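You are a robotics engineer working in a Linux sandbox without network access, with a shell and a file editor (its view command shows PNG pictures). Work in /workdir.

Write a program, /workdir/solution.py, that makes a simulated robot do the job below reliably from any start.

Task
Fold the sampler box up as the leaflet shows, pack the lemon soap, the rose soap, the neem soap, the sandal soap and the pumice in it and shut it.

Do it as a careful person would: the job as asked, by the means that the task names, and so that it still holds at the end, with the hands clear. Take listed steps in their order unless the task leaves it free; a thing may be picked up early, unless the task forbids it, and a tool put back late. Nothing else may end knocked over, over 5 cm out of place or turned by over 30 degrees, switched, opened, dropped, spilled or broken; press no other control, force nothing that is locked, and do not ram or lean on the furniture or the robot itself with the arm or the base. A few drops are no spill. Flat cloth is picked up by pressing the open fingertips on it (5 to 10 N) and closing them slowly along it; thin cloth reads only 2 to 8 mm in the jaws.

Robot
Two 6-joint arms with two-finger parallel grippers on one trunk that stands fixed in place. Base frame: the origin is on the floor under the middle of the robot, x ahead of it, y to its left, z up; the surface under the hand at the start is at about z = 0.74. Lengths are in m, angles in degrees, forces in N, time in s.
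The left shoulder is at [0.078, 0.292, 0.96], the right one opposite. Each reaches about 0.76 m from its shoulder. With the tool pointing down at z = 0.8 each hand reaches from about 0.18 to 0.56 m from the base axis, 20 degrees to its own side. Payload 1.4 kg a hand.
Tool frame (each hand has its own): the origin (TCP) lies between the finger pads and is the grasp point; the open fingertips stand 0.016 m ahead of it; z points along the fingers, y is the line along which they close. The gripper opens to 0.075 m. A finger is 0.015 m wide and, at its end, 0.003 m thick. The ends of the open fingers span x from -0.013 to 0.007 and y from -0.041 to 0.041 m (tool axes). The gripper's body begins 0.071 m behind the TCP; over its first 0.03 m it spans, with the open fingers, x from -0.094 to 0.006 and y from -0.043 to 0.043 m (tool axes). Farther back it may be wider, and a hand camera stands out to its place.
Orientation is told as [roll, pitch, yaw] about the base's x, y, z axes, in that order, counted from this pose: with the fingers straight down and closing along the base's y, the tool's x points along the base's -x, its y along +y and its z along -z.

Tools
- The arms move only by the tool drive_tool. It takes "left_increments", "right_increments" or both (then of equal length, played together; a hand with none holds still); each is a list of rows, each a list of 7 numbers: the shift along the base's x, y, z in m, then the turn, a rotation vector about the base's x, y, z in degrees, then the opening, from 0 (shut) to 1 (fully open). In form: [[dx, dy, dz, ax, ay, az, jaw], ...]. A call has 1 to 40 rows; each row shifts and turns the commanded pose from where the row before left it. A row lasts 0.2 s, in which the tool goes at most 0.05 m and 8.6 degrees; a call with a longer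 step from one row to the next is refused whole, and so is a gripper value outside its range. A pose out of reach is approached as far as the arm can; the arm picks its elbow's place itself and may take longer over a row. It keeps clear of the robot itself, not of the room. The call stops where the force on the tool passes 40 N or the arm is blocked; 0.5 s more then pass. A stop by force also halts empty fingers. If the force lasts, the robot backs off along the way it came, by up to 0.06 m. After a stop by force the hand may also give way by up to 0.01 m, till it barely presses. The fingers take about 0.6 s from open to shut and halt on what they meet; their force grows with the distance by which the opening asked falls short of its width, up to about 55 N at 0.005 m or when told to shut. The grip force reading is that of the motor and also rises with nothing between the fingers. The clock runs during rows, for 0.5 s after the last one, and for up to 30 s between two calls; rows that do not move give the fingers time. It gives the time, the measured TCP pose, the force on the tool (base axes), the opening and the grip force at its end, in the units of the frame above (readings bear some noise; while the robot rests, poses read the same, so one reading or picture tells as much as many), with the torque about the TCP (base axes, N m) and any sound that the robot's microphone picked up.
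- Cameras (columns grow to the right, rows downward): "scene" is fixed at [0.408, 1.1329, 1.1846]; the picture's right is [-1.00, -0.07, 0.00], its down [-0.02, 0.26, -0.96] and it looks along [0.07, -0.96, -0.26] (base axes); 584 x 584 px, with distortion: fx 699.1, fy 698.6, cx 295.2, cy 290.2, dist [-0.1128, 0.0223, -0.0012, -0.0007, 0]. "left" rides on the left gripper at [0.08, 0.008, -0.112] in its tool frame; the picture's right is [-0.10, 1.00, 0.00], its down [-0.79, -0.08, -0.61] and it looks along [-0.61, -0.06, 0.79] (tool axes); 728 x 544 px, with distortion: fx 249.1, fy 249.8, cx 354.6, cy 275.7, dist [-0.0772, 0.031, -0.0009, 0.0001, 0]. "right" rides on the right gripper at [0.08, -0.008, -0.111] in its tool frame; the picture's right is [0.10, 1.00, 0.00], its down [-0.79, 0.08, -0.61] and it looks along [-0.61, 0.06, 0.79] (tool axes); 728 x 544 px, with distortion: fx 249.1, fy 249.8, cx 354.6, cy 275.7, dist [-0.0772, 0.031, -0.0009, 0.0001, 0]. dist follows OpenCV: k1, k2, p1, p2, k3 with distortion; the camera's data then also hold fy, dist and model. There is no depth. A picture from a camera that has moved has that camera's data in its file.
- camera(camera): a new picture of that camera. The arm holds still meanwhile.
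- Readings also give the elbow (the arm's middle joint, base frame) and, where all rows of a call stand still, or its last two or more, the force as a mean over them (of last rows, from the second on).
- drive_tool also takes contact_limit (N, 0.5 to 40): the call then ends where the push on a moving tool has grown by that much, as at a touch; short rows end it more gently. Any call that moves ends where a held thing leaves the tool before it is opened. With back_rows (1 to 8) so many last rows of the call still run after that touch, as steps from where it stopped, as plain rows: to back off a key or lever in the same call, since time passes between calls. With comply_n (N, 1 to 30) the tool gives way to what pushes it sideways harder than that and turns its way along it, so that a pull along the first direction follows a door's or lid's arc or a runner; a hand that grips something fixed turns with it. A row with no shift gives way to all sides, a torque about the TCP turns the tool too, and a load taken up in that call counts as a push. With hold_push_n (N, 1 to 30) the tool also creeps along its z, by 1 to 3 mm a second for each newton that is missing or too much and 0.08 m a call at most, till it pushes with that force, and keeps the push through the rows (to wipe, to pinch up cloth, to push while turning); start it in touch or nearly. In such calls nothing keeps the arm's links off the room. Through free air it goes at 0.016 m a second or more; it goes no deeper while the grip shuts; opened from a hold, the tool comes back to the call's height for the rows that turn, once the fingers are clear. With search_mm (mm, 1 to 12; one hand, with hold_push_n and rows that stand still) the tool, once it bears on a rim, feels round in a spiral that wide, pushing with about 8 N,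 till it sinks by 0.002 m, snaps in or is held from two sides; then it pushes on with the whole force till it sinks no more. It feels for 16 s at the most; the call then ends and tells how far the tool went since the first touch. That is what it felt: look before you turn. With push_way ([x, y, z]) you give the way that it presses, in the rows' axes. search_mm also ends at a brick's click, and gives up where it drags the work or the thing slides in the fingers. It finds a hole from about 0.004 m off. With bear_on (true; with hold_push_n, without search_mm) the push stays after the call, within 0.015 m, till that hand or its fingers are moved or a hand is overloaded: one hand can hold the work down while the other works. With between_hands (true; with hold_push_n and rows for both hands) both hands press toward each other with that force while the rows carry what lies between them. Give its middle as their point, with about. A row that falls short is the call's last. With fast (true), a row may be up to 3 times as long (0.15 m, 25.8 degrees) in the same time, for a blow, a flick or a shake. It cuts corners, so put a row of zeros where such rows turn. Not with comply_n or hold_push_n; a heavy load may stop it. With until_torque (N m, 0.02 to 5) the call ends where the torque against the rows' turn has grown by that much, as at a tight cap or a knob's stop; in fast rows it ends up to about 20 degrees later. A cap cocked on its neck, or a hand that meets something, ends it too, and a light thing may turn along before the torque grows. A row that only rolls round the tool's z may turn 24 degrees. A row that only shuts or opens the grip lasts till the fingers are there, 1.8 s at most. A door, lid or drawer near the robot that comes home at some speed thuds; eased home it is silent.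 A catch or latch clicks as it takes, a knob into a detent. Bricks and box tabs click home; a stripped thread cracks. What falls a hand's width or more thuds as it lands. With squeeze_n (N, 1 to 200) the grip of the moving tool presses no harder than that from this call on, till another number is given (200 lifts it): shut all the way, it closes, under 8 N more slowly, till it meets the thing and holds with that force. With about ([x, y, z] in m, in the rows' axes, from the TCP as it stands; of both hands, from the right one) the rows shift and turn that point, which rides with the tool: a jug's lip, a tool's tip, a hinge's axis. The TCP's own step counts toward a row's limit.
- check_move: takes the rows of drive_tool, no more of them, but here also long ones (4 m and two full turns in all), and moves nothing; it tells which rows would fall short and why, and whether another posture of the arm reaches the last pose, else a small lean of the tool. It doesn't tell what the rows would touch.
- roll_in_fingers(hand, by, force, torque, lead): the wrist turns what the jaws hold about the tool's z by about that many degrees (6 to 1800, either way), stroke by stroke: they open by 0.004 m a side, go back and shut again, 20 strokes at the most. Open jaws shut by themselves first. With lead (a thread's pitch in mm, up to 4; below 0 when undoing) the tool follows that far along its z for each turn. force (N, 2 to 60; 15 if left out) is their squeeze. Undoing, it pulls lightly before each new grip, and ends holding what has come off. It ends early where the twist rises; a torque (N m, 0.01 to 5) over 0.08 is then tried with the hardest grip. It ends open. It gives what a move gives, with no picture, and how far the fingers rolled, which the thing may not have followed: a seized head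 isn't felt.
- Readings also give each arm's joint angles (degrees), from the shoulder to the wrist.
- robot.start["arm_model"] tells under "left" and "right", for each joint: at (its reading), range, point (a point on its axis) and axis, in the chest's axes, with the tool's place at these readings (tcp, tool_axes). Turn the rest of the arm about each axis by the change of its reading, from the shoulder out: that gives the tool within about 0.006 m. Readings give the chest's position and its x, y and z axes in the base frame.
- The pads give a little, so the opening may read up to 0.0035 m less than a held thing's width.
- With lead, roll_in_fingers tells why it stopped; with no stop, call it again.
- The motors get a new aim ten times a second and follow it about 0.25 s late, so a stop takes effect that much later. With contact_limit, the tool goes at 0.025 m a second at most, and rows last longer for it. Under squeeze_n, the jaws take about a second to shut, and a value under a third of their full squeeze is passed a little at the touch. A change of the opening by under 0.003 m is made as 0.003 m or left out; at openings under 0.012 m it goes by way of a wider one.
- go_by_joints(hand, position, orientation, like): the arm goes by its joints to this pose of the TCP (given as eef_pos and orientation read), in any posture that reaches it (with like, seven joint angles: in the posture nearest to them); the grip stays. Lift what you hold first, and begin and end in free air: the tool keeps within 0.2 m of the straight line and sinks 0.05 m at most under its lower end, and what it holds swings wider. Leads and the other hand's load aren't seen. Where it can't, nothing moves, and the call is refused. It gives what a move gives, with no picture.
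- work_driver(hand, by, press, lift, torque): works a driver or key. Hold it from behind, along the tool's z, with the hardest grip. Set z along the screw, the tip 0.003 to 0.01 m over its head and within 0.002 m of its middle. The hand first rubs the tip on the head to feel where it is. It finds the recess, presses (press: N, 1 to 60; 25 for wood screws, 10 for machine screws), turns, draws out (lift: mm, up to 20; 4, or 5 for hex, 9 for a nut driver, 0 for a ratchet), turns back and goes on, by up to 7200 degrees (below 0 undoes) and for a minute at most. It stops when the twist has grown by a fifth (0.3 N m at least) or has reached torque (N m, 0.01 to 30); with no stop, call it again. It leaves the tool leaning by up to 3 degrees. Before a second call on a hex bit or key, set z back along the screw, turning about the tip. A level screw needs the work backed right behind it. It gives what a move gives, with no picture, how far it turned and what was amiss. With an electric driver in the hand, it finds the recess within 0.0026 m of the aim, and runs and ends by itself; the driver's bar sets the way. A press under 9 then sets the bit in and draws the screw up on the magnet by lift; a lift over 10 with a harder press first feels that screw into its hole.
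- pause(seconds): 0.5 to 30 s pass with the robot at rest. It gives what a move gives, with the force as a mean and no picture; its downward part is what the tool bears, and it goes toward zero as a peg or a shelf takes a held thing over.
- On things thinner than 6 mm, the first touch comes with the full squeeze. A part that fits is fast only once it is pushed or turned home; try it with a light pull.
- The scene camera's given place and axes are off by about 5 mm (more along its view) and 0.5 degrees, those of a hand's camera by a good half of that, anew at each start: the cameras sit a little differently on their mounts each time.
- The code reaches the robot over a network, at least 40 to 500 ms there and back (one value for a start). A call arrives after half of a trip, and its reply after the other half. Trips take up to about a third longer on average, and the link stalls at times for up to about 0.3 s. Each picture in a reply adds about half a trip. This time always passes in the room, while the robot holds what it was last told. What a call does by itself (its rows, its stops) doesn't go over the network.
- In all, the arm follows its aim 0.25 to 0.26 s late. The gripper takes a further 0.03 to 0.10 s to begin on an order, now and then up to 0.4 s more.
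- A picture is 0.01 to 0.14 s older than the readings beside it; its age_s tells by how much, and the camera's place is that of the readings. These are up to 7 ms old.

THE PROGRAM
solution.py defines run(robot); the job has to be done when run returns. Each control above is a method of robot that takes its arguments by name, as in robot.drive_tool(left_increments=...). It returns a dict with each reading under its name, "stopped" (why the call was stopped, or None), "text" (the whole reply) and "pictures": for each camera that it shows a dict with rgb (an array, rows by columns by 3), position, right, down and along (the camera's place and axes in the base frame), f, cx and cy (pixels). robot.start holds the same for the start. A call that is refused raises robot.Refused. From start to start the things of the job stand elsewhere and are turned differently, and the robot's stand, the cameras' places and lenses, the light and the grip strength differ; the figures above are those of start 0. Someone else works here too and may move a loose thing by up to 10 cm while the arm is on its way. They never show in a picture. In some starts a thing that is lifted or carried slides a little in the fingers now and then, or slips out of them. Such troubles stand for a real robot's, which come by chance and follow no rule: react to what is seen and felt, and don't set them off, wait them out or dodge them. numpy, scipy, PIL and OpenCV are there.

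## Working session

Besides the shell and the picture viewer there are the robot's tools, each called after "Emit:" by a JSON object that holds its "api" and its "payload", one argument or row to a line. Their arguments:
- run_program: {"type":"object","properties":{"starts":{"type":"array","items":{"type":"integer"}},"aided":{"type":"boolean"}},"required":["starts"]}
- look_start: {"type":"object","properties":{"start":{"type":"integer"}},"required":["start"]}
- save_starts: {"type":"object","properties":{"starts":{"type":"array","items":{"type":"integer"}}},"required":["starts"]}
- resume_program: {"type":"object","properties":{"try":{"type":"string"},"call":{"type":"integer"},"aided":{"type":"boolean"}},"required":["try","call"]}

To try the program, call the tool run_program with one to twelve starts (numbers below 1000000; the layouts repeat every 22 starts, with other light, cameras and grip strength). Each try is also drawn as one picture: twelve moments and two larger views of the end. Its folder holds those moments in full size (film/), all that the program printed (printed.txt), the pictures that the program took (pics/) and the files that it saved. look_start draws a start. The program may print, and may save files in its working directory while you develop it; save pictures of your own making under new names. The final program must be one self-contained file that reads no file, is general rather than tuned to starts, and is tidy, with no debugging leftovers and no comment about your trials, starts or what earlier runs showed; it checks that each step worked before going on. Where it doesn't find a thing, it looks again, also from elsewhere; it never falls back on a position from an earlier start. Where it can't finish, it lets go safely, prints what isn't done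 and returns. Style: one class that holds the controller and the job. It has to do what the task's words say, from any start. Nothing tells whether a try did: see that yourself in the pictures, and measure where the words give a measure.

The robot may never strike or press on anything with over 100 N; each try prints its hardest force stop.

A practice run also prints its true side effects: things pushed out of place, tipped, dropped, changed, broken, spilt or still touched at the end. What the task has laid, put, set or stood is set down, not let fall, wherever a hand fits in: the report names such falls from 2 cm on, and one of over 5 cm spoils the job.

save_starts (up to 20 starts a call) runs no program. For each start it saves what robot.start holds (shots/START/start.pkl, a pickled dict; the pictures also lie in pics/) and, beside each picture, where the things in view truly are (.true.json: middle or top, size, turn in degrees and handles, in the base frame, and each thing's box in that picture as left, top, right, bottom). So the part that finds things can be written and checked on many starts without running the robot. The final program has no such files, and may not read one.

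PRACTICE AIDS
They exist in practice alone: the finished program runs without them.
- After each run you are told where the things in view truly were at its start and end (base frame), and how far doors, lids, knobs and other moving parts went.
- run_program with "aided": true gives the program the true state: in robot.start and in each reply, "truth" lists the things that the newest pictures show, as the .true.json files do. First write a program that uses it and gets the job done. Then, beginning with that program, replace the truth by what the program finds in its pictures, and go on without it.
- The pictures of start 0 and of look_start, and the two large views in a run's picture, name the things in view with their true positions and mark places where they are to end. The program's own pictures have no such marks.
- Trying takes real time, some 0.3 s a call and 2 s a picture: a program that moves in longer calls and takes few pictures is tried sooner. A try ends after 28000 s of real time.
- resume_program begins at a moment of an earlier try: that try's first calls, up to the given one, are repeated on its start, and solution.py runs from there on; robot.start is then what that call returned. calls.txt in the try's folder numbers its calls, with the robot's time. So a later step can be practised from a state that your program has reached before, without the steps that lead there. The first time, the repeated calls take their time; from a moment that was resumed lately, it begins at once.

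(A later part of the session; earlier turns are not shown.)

View /workdir/v/a.png

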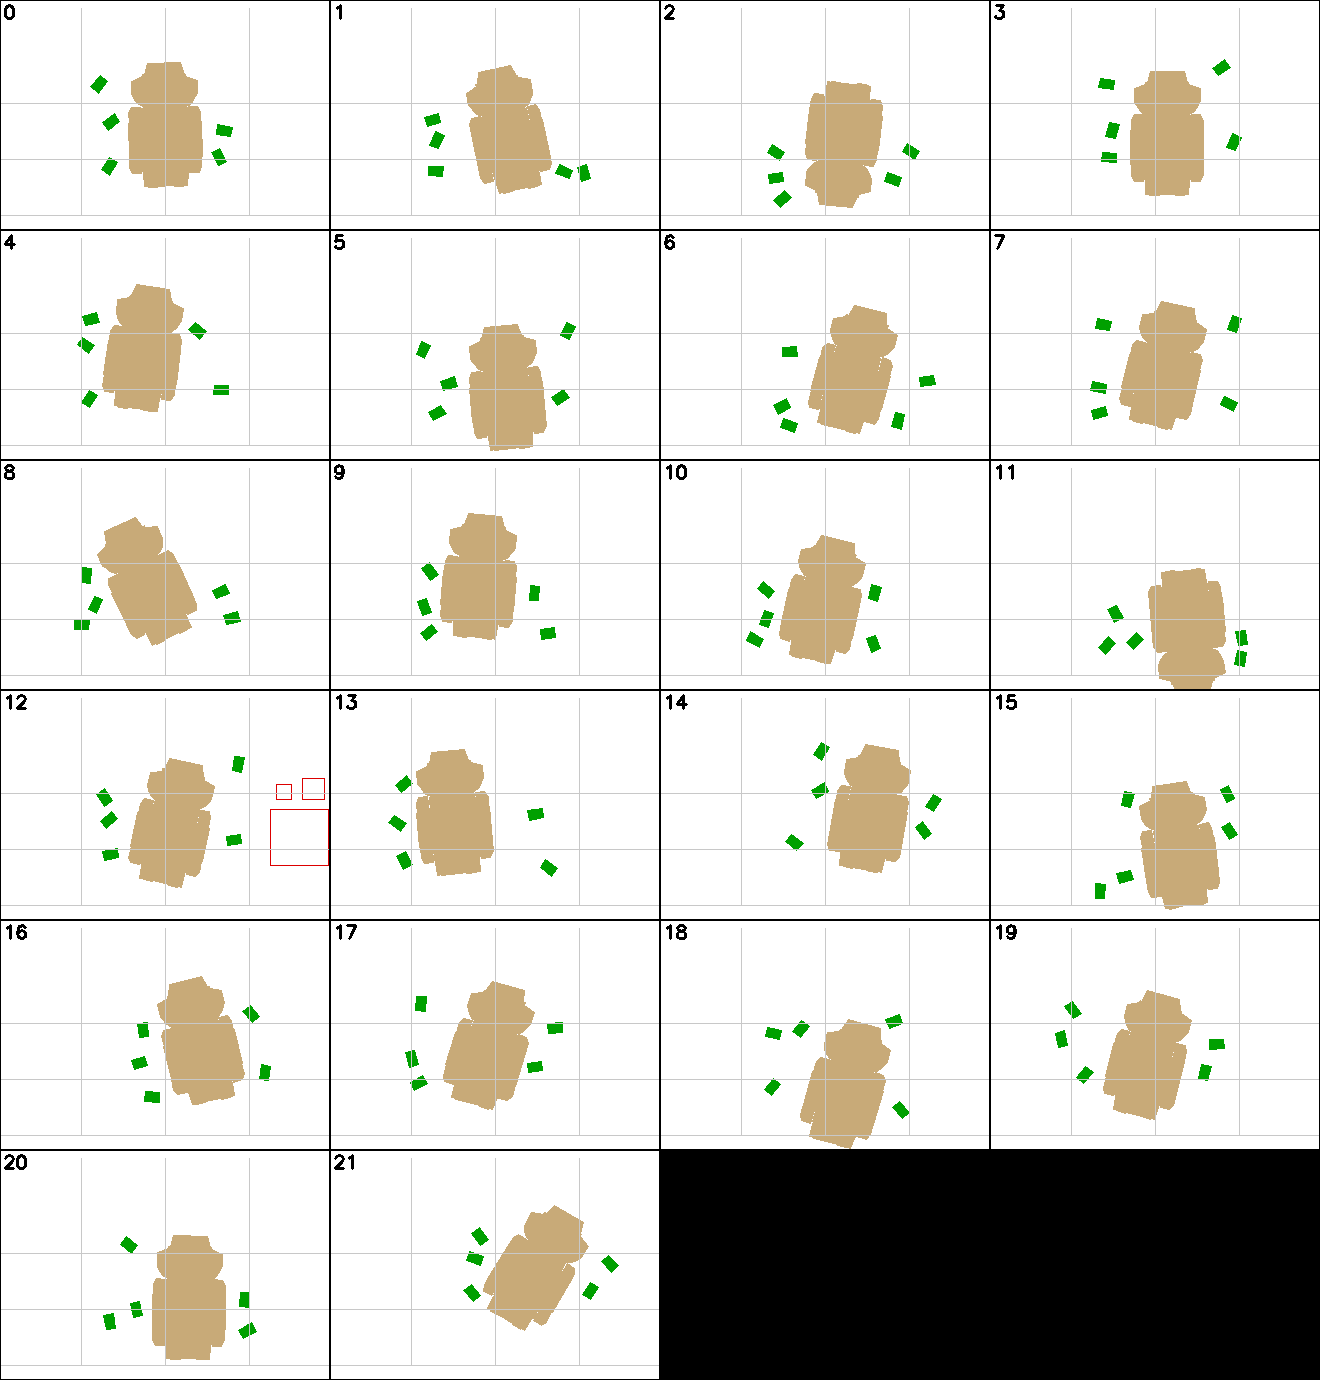

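```bash
cd /workdir; ls; ls dev; wc -l dev/*.py
```

```text
dev
pics
runs
shots
solution.py
start0
v
base.py
box.py
cal.py
calfit.py
calmodel.py
dry.py
e1.py
e10.py
e11.py
e12.py
e13.py
e14.py
e15.py
e16.py
e17.py
e18.py
e19.py
e2.py
e20.py
e21.py
e22.py
e23.py
e24.py
e25.py
e26.py
e27.py
e28.py
e29.py
e3.py
e30.py
e31.py
e32.py
e33.py
e34.py
e35.py
e4.py
e5.py
e6.py
e7.py
e8.py
e9.py
env.py
flat.py
gaps.py
geo.py
kin.py
layouts.pkl
lid.py
mk.sh
ops.py
plan.py
sheet.py
stiff.py
tips.py
   68 dev/base.py
   25 dev/box.py
   87 dev/cal.py
   19 dev/calfit.py
   40 dev/calmodel.py
   27 dev/dry.py
   20 dev/e1.py
    8 dev/e10.py
   15 dev/e11.py
    7 dev/e12.py
   20 dev/e13.py
    8 dev/e14.py
   11 dev/e15.py
    9 dev/e16.py
    3 dev/e17.py
    9 dev/e18.py
    8 dev/e19.py
   11 dev/e2.py
    5 dev/e20.py
    8 dev/e21.py
   13 dev/e22.py
    4 dev/e23.py
    3 dev/e24.py
    4 dev/e25.py
   18 dev/e26.py
    7 dev/e27.py
   13 dev/e28.py
    4 dev/e29.py
   26 dev/e3.py
   17 dev/e30.py
    3 dev/e31.py
    8 dev/e32.py
   11 dev/e33.py
   11 dev/e34.py
    2 dev/e35.py
   14 dev/e4.py
   20 dev/e5.py
   22 dev/e6.py
   20 dev/e7.py
    9 dev/e8.py
   23 dev/e9.py
    7 dev/env.py
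   42 dev/flat.py
    8 dev/gaps.py
   36 dev/geo.py
   36 dev/kin.py
  176 dev/lid.py
  206 dev/ops.py
   17 dev/plan.py
   15 dev/sheet.py
   19 dev/stiff.py
   16 dev/tips.py
 1238 total
```

```bash
cd /workdir; cat dev/base.py dev/kin.py dev/box.py dev/geo.py
```

```text
import numpy as np, cv2, time, os, pickle
from scipy.spatial.transform import Rotation as Rot
np.set_printoptions(precision=4, suppress=True, linewidth=200)
R0 = np.diag([-1.0, 1.0, -1.0])
def rpy2R(o): return Rot.from_euler('xyz', o, degrees=True).as_matrix() @ R0
def R2rpy(R): return Rot.from_matrix(R @ R0).as_euler('xyz', degrees=True)
def rot(axis, deg):
    a = np.array(axis, float); return Rot.from_rotvec(a / np.linalg.norm(a) * np.radians(deg)).as_matrix()
def pixray(pic, uv):
    K = np.array([[pic['f'], 0, pic['cx']], [0, pic['fy'], pic['cy']], [0, 0, 1]])
    n = cv2.undistortPointsIter(np.array(uv, float).reshape(-1, 1, 2), K, np.array(pic['dist'], float), None, None, (3, 40, 1e-9)).reshape(-1, 2)
    return n[:, :1] * np.array(pic['right']) + n[:, 1:] * np.array(pic['down']) + np.array(pic['along'])
def onplane(pic, uv, z=0.74):
    d = pixray(pic, uv); p = np.array(pic['position'])
    return p + d * ((z - p[2]) / d[:, 2:])
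def proj(pic, P):
    q = np.atleast_2d(P) - np.array(pic['position'])
    z = q @ np.array(pic['along']); x = q @ np.array(pic['right']) / z; y = q @ np.array(pic['down']) / z
    k1, k2, p1, p2, k3 = pic['dist']; r2 = x * x + y * y; f = 1 + k1 * r2 + k2 * r2 * r2
    return np.stack([pic['f'] * (x * f + 2 * p1 * x * y + p2 * (r2 + 2 * x * x)) + pic['cx'], pic['fy'] * (y * f + p1 * (r2 + 2 * y * y) + 2 * p2 * x * y) + pic['cy']], 1)

HANDS = ('left', 'right')
class Dev:
    def __init__(self, robot):
        self.robot = robot; self.r = robot.start; self.log = []; self.n = 0
        self.cmd = {h: [np.array(self.r[h + '_eef_pos']), rpy2R(self.r[h + '_orientation'])] for h in HANDS}
        self.jaw = {h: min(1, self.r[h + '_gripper_width'] / 0.075) for h in HANDS}
        self.truth = {}
        self.note(self.r)
    def note(self, r):
        for t in r.get('truth') or []: self.truth[t['name'].replace('sampler box ', '')] = t
        self.seen = [t['name'].replace('sampler box ', '') for t in r.get('truth') or []]
    def pose(self, h): return np.array(self.r[h + '_eef_pos']), rpy2R(self.r[h + '_orientation'])
    def angles(self):
        ab = lambda n: ''.join(w[0] for w in n.split()).upper()
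        b = self.truth.get('sampler box', {})
        return f"B{[round(c * 1000) for c in b.get('centre', [])]} {b.get('yaw'):.0f} t{b.get('tilt')} " + ' '.join(f"{ab(n)}={self.truth[n]['now']:.0f}" for n in sorted(self.seen) if abs(self.truth[n].get('now', 0)) > 0.5 and not (getattr(self, 'terse', 0) and 'lid' not in n and n != 'back wall'))
    def drive(self, paths, step=0.03, turn=7, quiet=False, **k):
        """paths: hand -> list of (p, R, jaw)"""
        rows = {h: [] for h in paths}; cur = {h: self.cmd[h] + [self.jaw[h]] for h in paths}
        for i in range(max(len(v) for v in paths.values())):
            tg = {h: v[min(i, len(v) - 1)] for h, v in paths.items()}
            d = {h: (np.array(tg[h][0]) - cur[h][0], Rot.from_matrix(tg[h][1] @ cur[h][1].T).as_rotvec(degrees=True)) for h in paths}
            n = int(max(max(1, np.ceil(np.linalg.norm(a) / step - 1e-6), np.ceil(np.linalg.norm(w) / turn - 1e-6)) for a, w in d.values()))
            for h in paths:
                j = cur[h][2] if tg[h][2] is None else tg[h][2]
                rows[h] += [[*map(float, d[h][0] / n), *map(float, d[h][1] / n), float(cur[h][2] + (j - cur[h][2]) * (m + 1) / n)] for m in range(n)]
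                cur[h] = [np.array(tg[h][0], float), tg[h][1], j]
        N = len(next(iter(rows.values())))
        for a in range(0, N, 40):
            self.r = r = self.robot.drive_tool(**{h + '_increments': rows[h][a:a + 40] for h in paths}, **k); self.n += 1
            if r['stopped']: break
        self.note(r)
        extra = [l for l in r['text'].split('\n') if not l.startswith(('left_', 'right_', 'chest', 'clock', 'left joints', 'right joints', 'truth'))]
        for h in paths:
            self.cmd[h] = cur[h][:2]; self.jaw[h] = cur[h][2]
            p, R = self.pose(h)
            if not quiet: print(f"#{self.n} {h[0]} {p} err {np.round((p - cur[h][0]) * 1000, 1)} rot {np.round(Rot.from_matrix(R @ cur[h][1].T).as_rotvec(degrees=True), 1)} F {r[h + '_wrist_force']} w {r[h + '_gripper_width']}", r['stopped'] or '', ' | '.join(extra)[:300])
            if (r['stopped'] and (f'({h} hand)' in r['text'] or 'hand)' not in r['text'])) or 'out of reach' in r['text']: self.cmd[h] = [p, R]
        return r
    def go(self, h, p, R=None, jaw=None, **k):
        return self.drive({h: [(p, self.cmd[h][1] if R is None else R, jaw)]}, **k)
    def cam(self, c, tag=None):
        r = self.robot.camera(camera=c); self.n += 1; self.note(r)
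        pic = r['pictures'][c]
        self.log.append(dict(n=self.n, cam=c, tag=tag, pic={k: v for k, v in pic.items() if k != 'rgb'}, read={k: v for k, v in self.r.items() if k not in ('pictures', 'text', 'truth')}, truth=r.get('truth')))
        pickle.dump(self.log, open('log.pkl', 'wb')); cv2.imwrite(f'c{self.n:03d}_{c}.jpg', pic['rgb'][..., ::-1], [cv2.IMWRITE_JPEG_QUALITY, 97])
        return pic
import numpy as np, math
def Rx(a): c, s = math.cos(math.radians(a)), math.sin(math.radians(a)); return np.array([[1, 0, 0], [0, c, -s], [0, s, c]])
def Ry(a): c, s = math.cos(math.radians(a)), math.sin(math.radians(a)); return np.array([[c, 0, s], [0, 1, 0], [-s, 0, c]])
def Rz(a): c, s = math.cos(math.radians(a)), math.sin(math.radians(a)); return np.array([[c, -s, 0], [s, c, 0], [0, 0, 1]])
SG = {'left': 1, 'right': -1}
LO = np.array([-148, -88, 2, -88, 2, -118.]); HI = np.array([173, 118, 175, 88, 178, 118.])
TIP = np.array([0.044, 0, 0.1663])
def fk(h, q, full=False):
    sg = SG[h]; R1 = Rz(-sg * q[0]); sh = np.array([0.06, 0.3 * sg, 0.96]) + R1 @ [0.02, 0, 0]
    R2 = R1 @ Ry(q[1]); el = sh + R2 @ [0, 0, 0.264]
    R3 = R2 @ Ry(q[2]); wr = el + R3 @ [-0.06, 0, 0.245]
    R4 = R3 @ Ry(q[3]); w5 = wr + R4 @ [0, 0, 0.074]
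    R5 = R4 @ Rx(-sg * (q[4] - 90)); R6 = R5 @ Rz(-sg * q[5])
    if full: return w5 + R6 @ TIP, R6, [sh, el, wr, w5], [R1, R2, R3, R4, R5]
    return w5 + R6 @ TIP, R6
def ik(h, p, R):
    """joint angles and margin (degrees to the nearest limit; negative when out of reach)"""
    sg = SG[h]; w = np.asarray(p) - R @ TIP - [0.06, 0.3 * sg, 0.96]
    psi = math.degrees(math.atan2(w[1], w[0])); M = Rz(-psi) @ R
    b = -math.degrees(math.asin(max(-1, min(1, M[1, 2])))); phi = math.degrees(math.atan2(M[0, 2], M[2, 2])) % 360
    N = (Ry(phi) @ Rx(b)).T @ M; c = math.degrees(math.atan2(N[1, 0], N[0, 0]))
    r = math.hypot(w[0], w[1]) - 0.02 - 0.074 * math.sin(math.radians(phi)); z = w[2] - 0.074 * math.cos(math.radians(phi))
    L1, L2, off = 0.264, math.hypot(0.06, 0.245), math.degrees(math.atan2(0.06, 0.245))
    k = (r * r + z * z - L1 * L1 - L2 * L2) / (2 * L1 * L2)
    e = math.acos(max(-1, min(1, k)))
    q2 = math.degrees(math.atan2(r, z) - math.atan2(L2 * math.sin(e), L1 + L2 * math.cos(e))); q3 = math.degrees(e) + off
    q = np.array([-sg * psi, q2, q3, phi - q2 - q3, 90 - sg * b, -sg * c])
    m = min((q - LO).min(), (HI - q).min(), math.degrees(e) - 15 if k < 1 else -15 - 300 * (k - 1))
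    return q, m
def q6(r, h): return np.delete(np.array(r[h + '_joint angles']), 2)
KQ = np.array([320, 380, 300, 20, 15, 10.])
def jac(h, q, pt=None):
    p, R, (sh, el, wr, w5), (R1, R2, R3, R4, R5) = fk(h, q, True); sg = SG[h]; b = np.array([0.06, 0.3 * sg, 0.92])
    if pt is not None: p = p + R @ pt
    ax = [-sg * np.eye(3)[2], R1[:, 1], R1[:, 1], R1[:, 1], -sg * R4[:, 0], -sg * R[:, 2]]
    return np.array([np.r_[np.cross(a, p - o), a] for a, o in zip(ax, [b, sh, el, wr, w5, w5])]).T
def _both(pts): return np.array(pts + [(u, -v) for u, v in pts[::-1]], float)
# name: parent, a point of the crease, the way from the crease into the panel, outline (mm, flat)
PANELS = {'base': (None, None, None, _both([(-64.5, 81.5), (64.5, 81.5)])),
          'front': ('base', (-64.5, 0), (-1, 0), _both([(-113.6, 83), (-64.5, 83)])),
          'top': ('front', (-113.6, 0), (-1, 0), _both([(-120.2, 79.3), (-113.6, 79.3)])),
          'inner': ('top', (-120.2, 0), (-1, 0), _both([(-166, 76.5), (-120.2, 79.3)])),
          'back': ('base', (64.5, 0), (1, 0), _both([(64.5, 82), (113.7, 82)])),
          'lid': ('back', (113.7, 0), (1, 0), _both([(113.7, 77), (232.9, 77)])),
          'flap': ('lid', (232.9, 0), (1, 0), _both([(232.9, 71.5), (273, 60)]))}
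for _s in (1, -1):
    _m = lambda pts: np.array([(u, _s * v) for u, v in pts][::_s], float)
    PANELS['side', _s] = ('base', (0, _s * 81.5), (0, _s), _m([(-61, 130.5), (61, 130.5), (61, 81.5), (-61, 81.5)]))
    PANELS['ear', _s, -1] = (('side', _s), (-61, 0), (-1, 0), _m([(-119.5, 119), (-100, 129), (-61, 129), (-61, 85.5), (-119.5, 85.5)]))
    PANELS['ear', _s, 1] = (('side', _s), (61, 0), (1, 0), _m([(61, 128), (97.5, 128), (117, 118), (117, 85.5), (61, 85.5)]))
    PANELS['wing', _s] = ('lid', (0, _s * 77), (0, _s), _m([(119, 77), (122, 87), (129, 96), (139, 104), (151, 111), (164, 117.3), (210, 117.3), (225, 77)]))
def panel_frames(ang):
    F = {'base': (np.eye(3), np.zeros(3))}
    for k, (par, o, d, _) in PANELS.items():
        if par is None: continue
        T = Rot.from_rotvec(np.radians(ang.get(k, 0)) * np.array([d[1], -d[0], 0.])).as_matrix(); o = np.array([*o, 1.5]); R, t = F[par]
        F[k] = (R @ T, t + R @ (o - T @ o))
    return F
def box_parts(ang):
    return {k: np.vstack([np.c_[PANELS[k][3], np.full(len(PANELS[k][3]), z)] for z in (0, 3)]) @ R.T + t for k, (R, t) in panel_frames(ang).items()}
TRAY = {'front': 90, 'top': 81, 'inner': 99, **{('side', s): 90 for s in (1, -1)}, **{('ear', s, e): 90 for s in (1, -1) for e in (1, -1)}}
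def ring(c, a, r, lo, hi, n=10):
    a = np.array(a, float); u = np.cross(a, [0.3, 0.5, 0.81]); u /= np.linalg.norm(u); v = np.cross(a, u); t = np.arange(n) * 2 * np.pi / n
    return np.vstack([np.array(c) + a * s + r * (np.cos(t)[:, None] * u + np.sin(t)[:, None] * v) for s in (lo, hi)])
def cuboid(x, y, z): return np.array([[a, b, c] for a in x for b in y for c in z], float)
FINGER = [(16, -8, 4, 2.5), (-8, -28, 5, 6.5), (-28, -46, 6, 15), (-40, -58, 6, 20), (-56, -94, 6, 24)]
def gripper_parts(w):
    P = {}
    for s in (1, -1):
        for i in range(4): P[f'finger{s}_{i}'] = np.array([[x, s * (w / 2 + y), z] for z, a, b, t in FINGER[i:i + 2] for x in (a, b) for y in (0, t)], float)
        P[f'base{s}'] = cuboid((-94, 6), (s * w / 2, s * (w / 2 + 24)), (-56, -72))
    P['body'] = cuboid((-96, 8), (-43, 43), (-62, -92)); P['motor'] = ring((-44, 0, 0), (0, 0, 1), 30, -92, -195)
    P['boom'] = np.vstack([cuboid((-15,), (-10, 10), (-112, -124)), cuboid((75,), (-10, 10), (-112, -124))]); P['cam'] = cuboid((72, 102), (-18, 18), (-103, -133))
    return P
def arm_parts(h, p, R, w):
    q = ik(h, p, R)[0]; _, _, (sh, el, wr, w5), (R1, R2, R3, R4, R5) = fk(h, q, True)
    P = {k: p + v @ R.T / 1000 for k, v in gripper_parts(w).items()}
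    P['j5'] = w5 + ring((0, 0, 0), (1, 0, 0), 31, -100, 30) @ R4.T / 1000
    P['link4'] = wr + cuboid((-35, 35), (-35, 35), (-30, 60)) @ R4.T / 1000
    P['fore'] = el + cuboid((-88, -32), (-30, 30), (30, 245)) @ R3.T / 1000
    return P
def draw_parts(im, pic, P, col=(0, 255, 255), k=1):
    for v in P.values():
        if ((v - pic['position']) @ pic['along']).min() < 0.01: continue
        cv2.polylines(im, [(cv2.convexHull((proj(pic, v) * k).astype(np.float32)) * 16).astype(np.int32)], True, col, 1, cv2.LINE_AA, 4)
def gap(A, B):
    from scipy.optimize import nnls
    c = A.mean(0); M = np.zeros((5, len(A) + len(B))); M[:3] = np.c_[(A - c).T, -(B - c).T]; M[3, :len(A)] = 100; M[4, len(A):] = 100
    x, _ = nnls(M, np.array([0, 0, 0, 100, 100.]), maxiter=2000); return np.linalg.norm(M[:3] @ x)
def gaps(P, Q, lim=0.03):
    out = []
    for a, A in P.items():
        for b, B in Q.items():
            if (A.min(0) - B.max(0)).max() > lim or (B.min(0) - A.max(0)).max() > lim: continue
            g = gap(A, B)
            if g < lim: out.append((round(g * 1000, 1), a, b))
    return sorted(out, key=lambda o: o[0])
```

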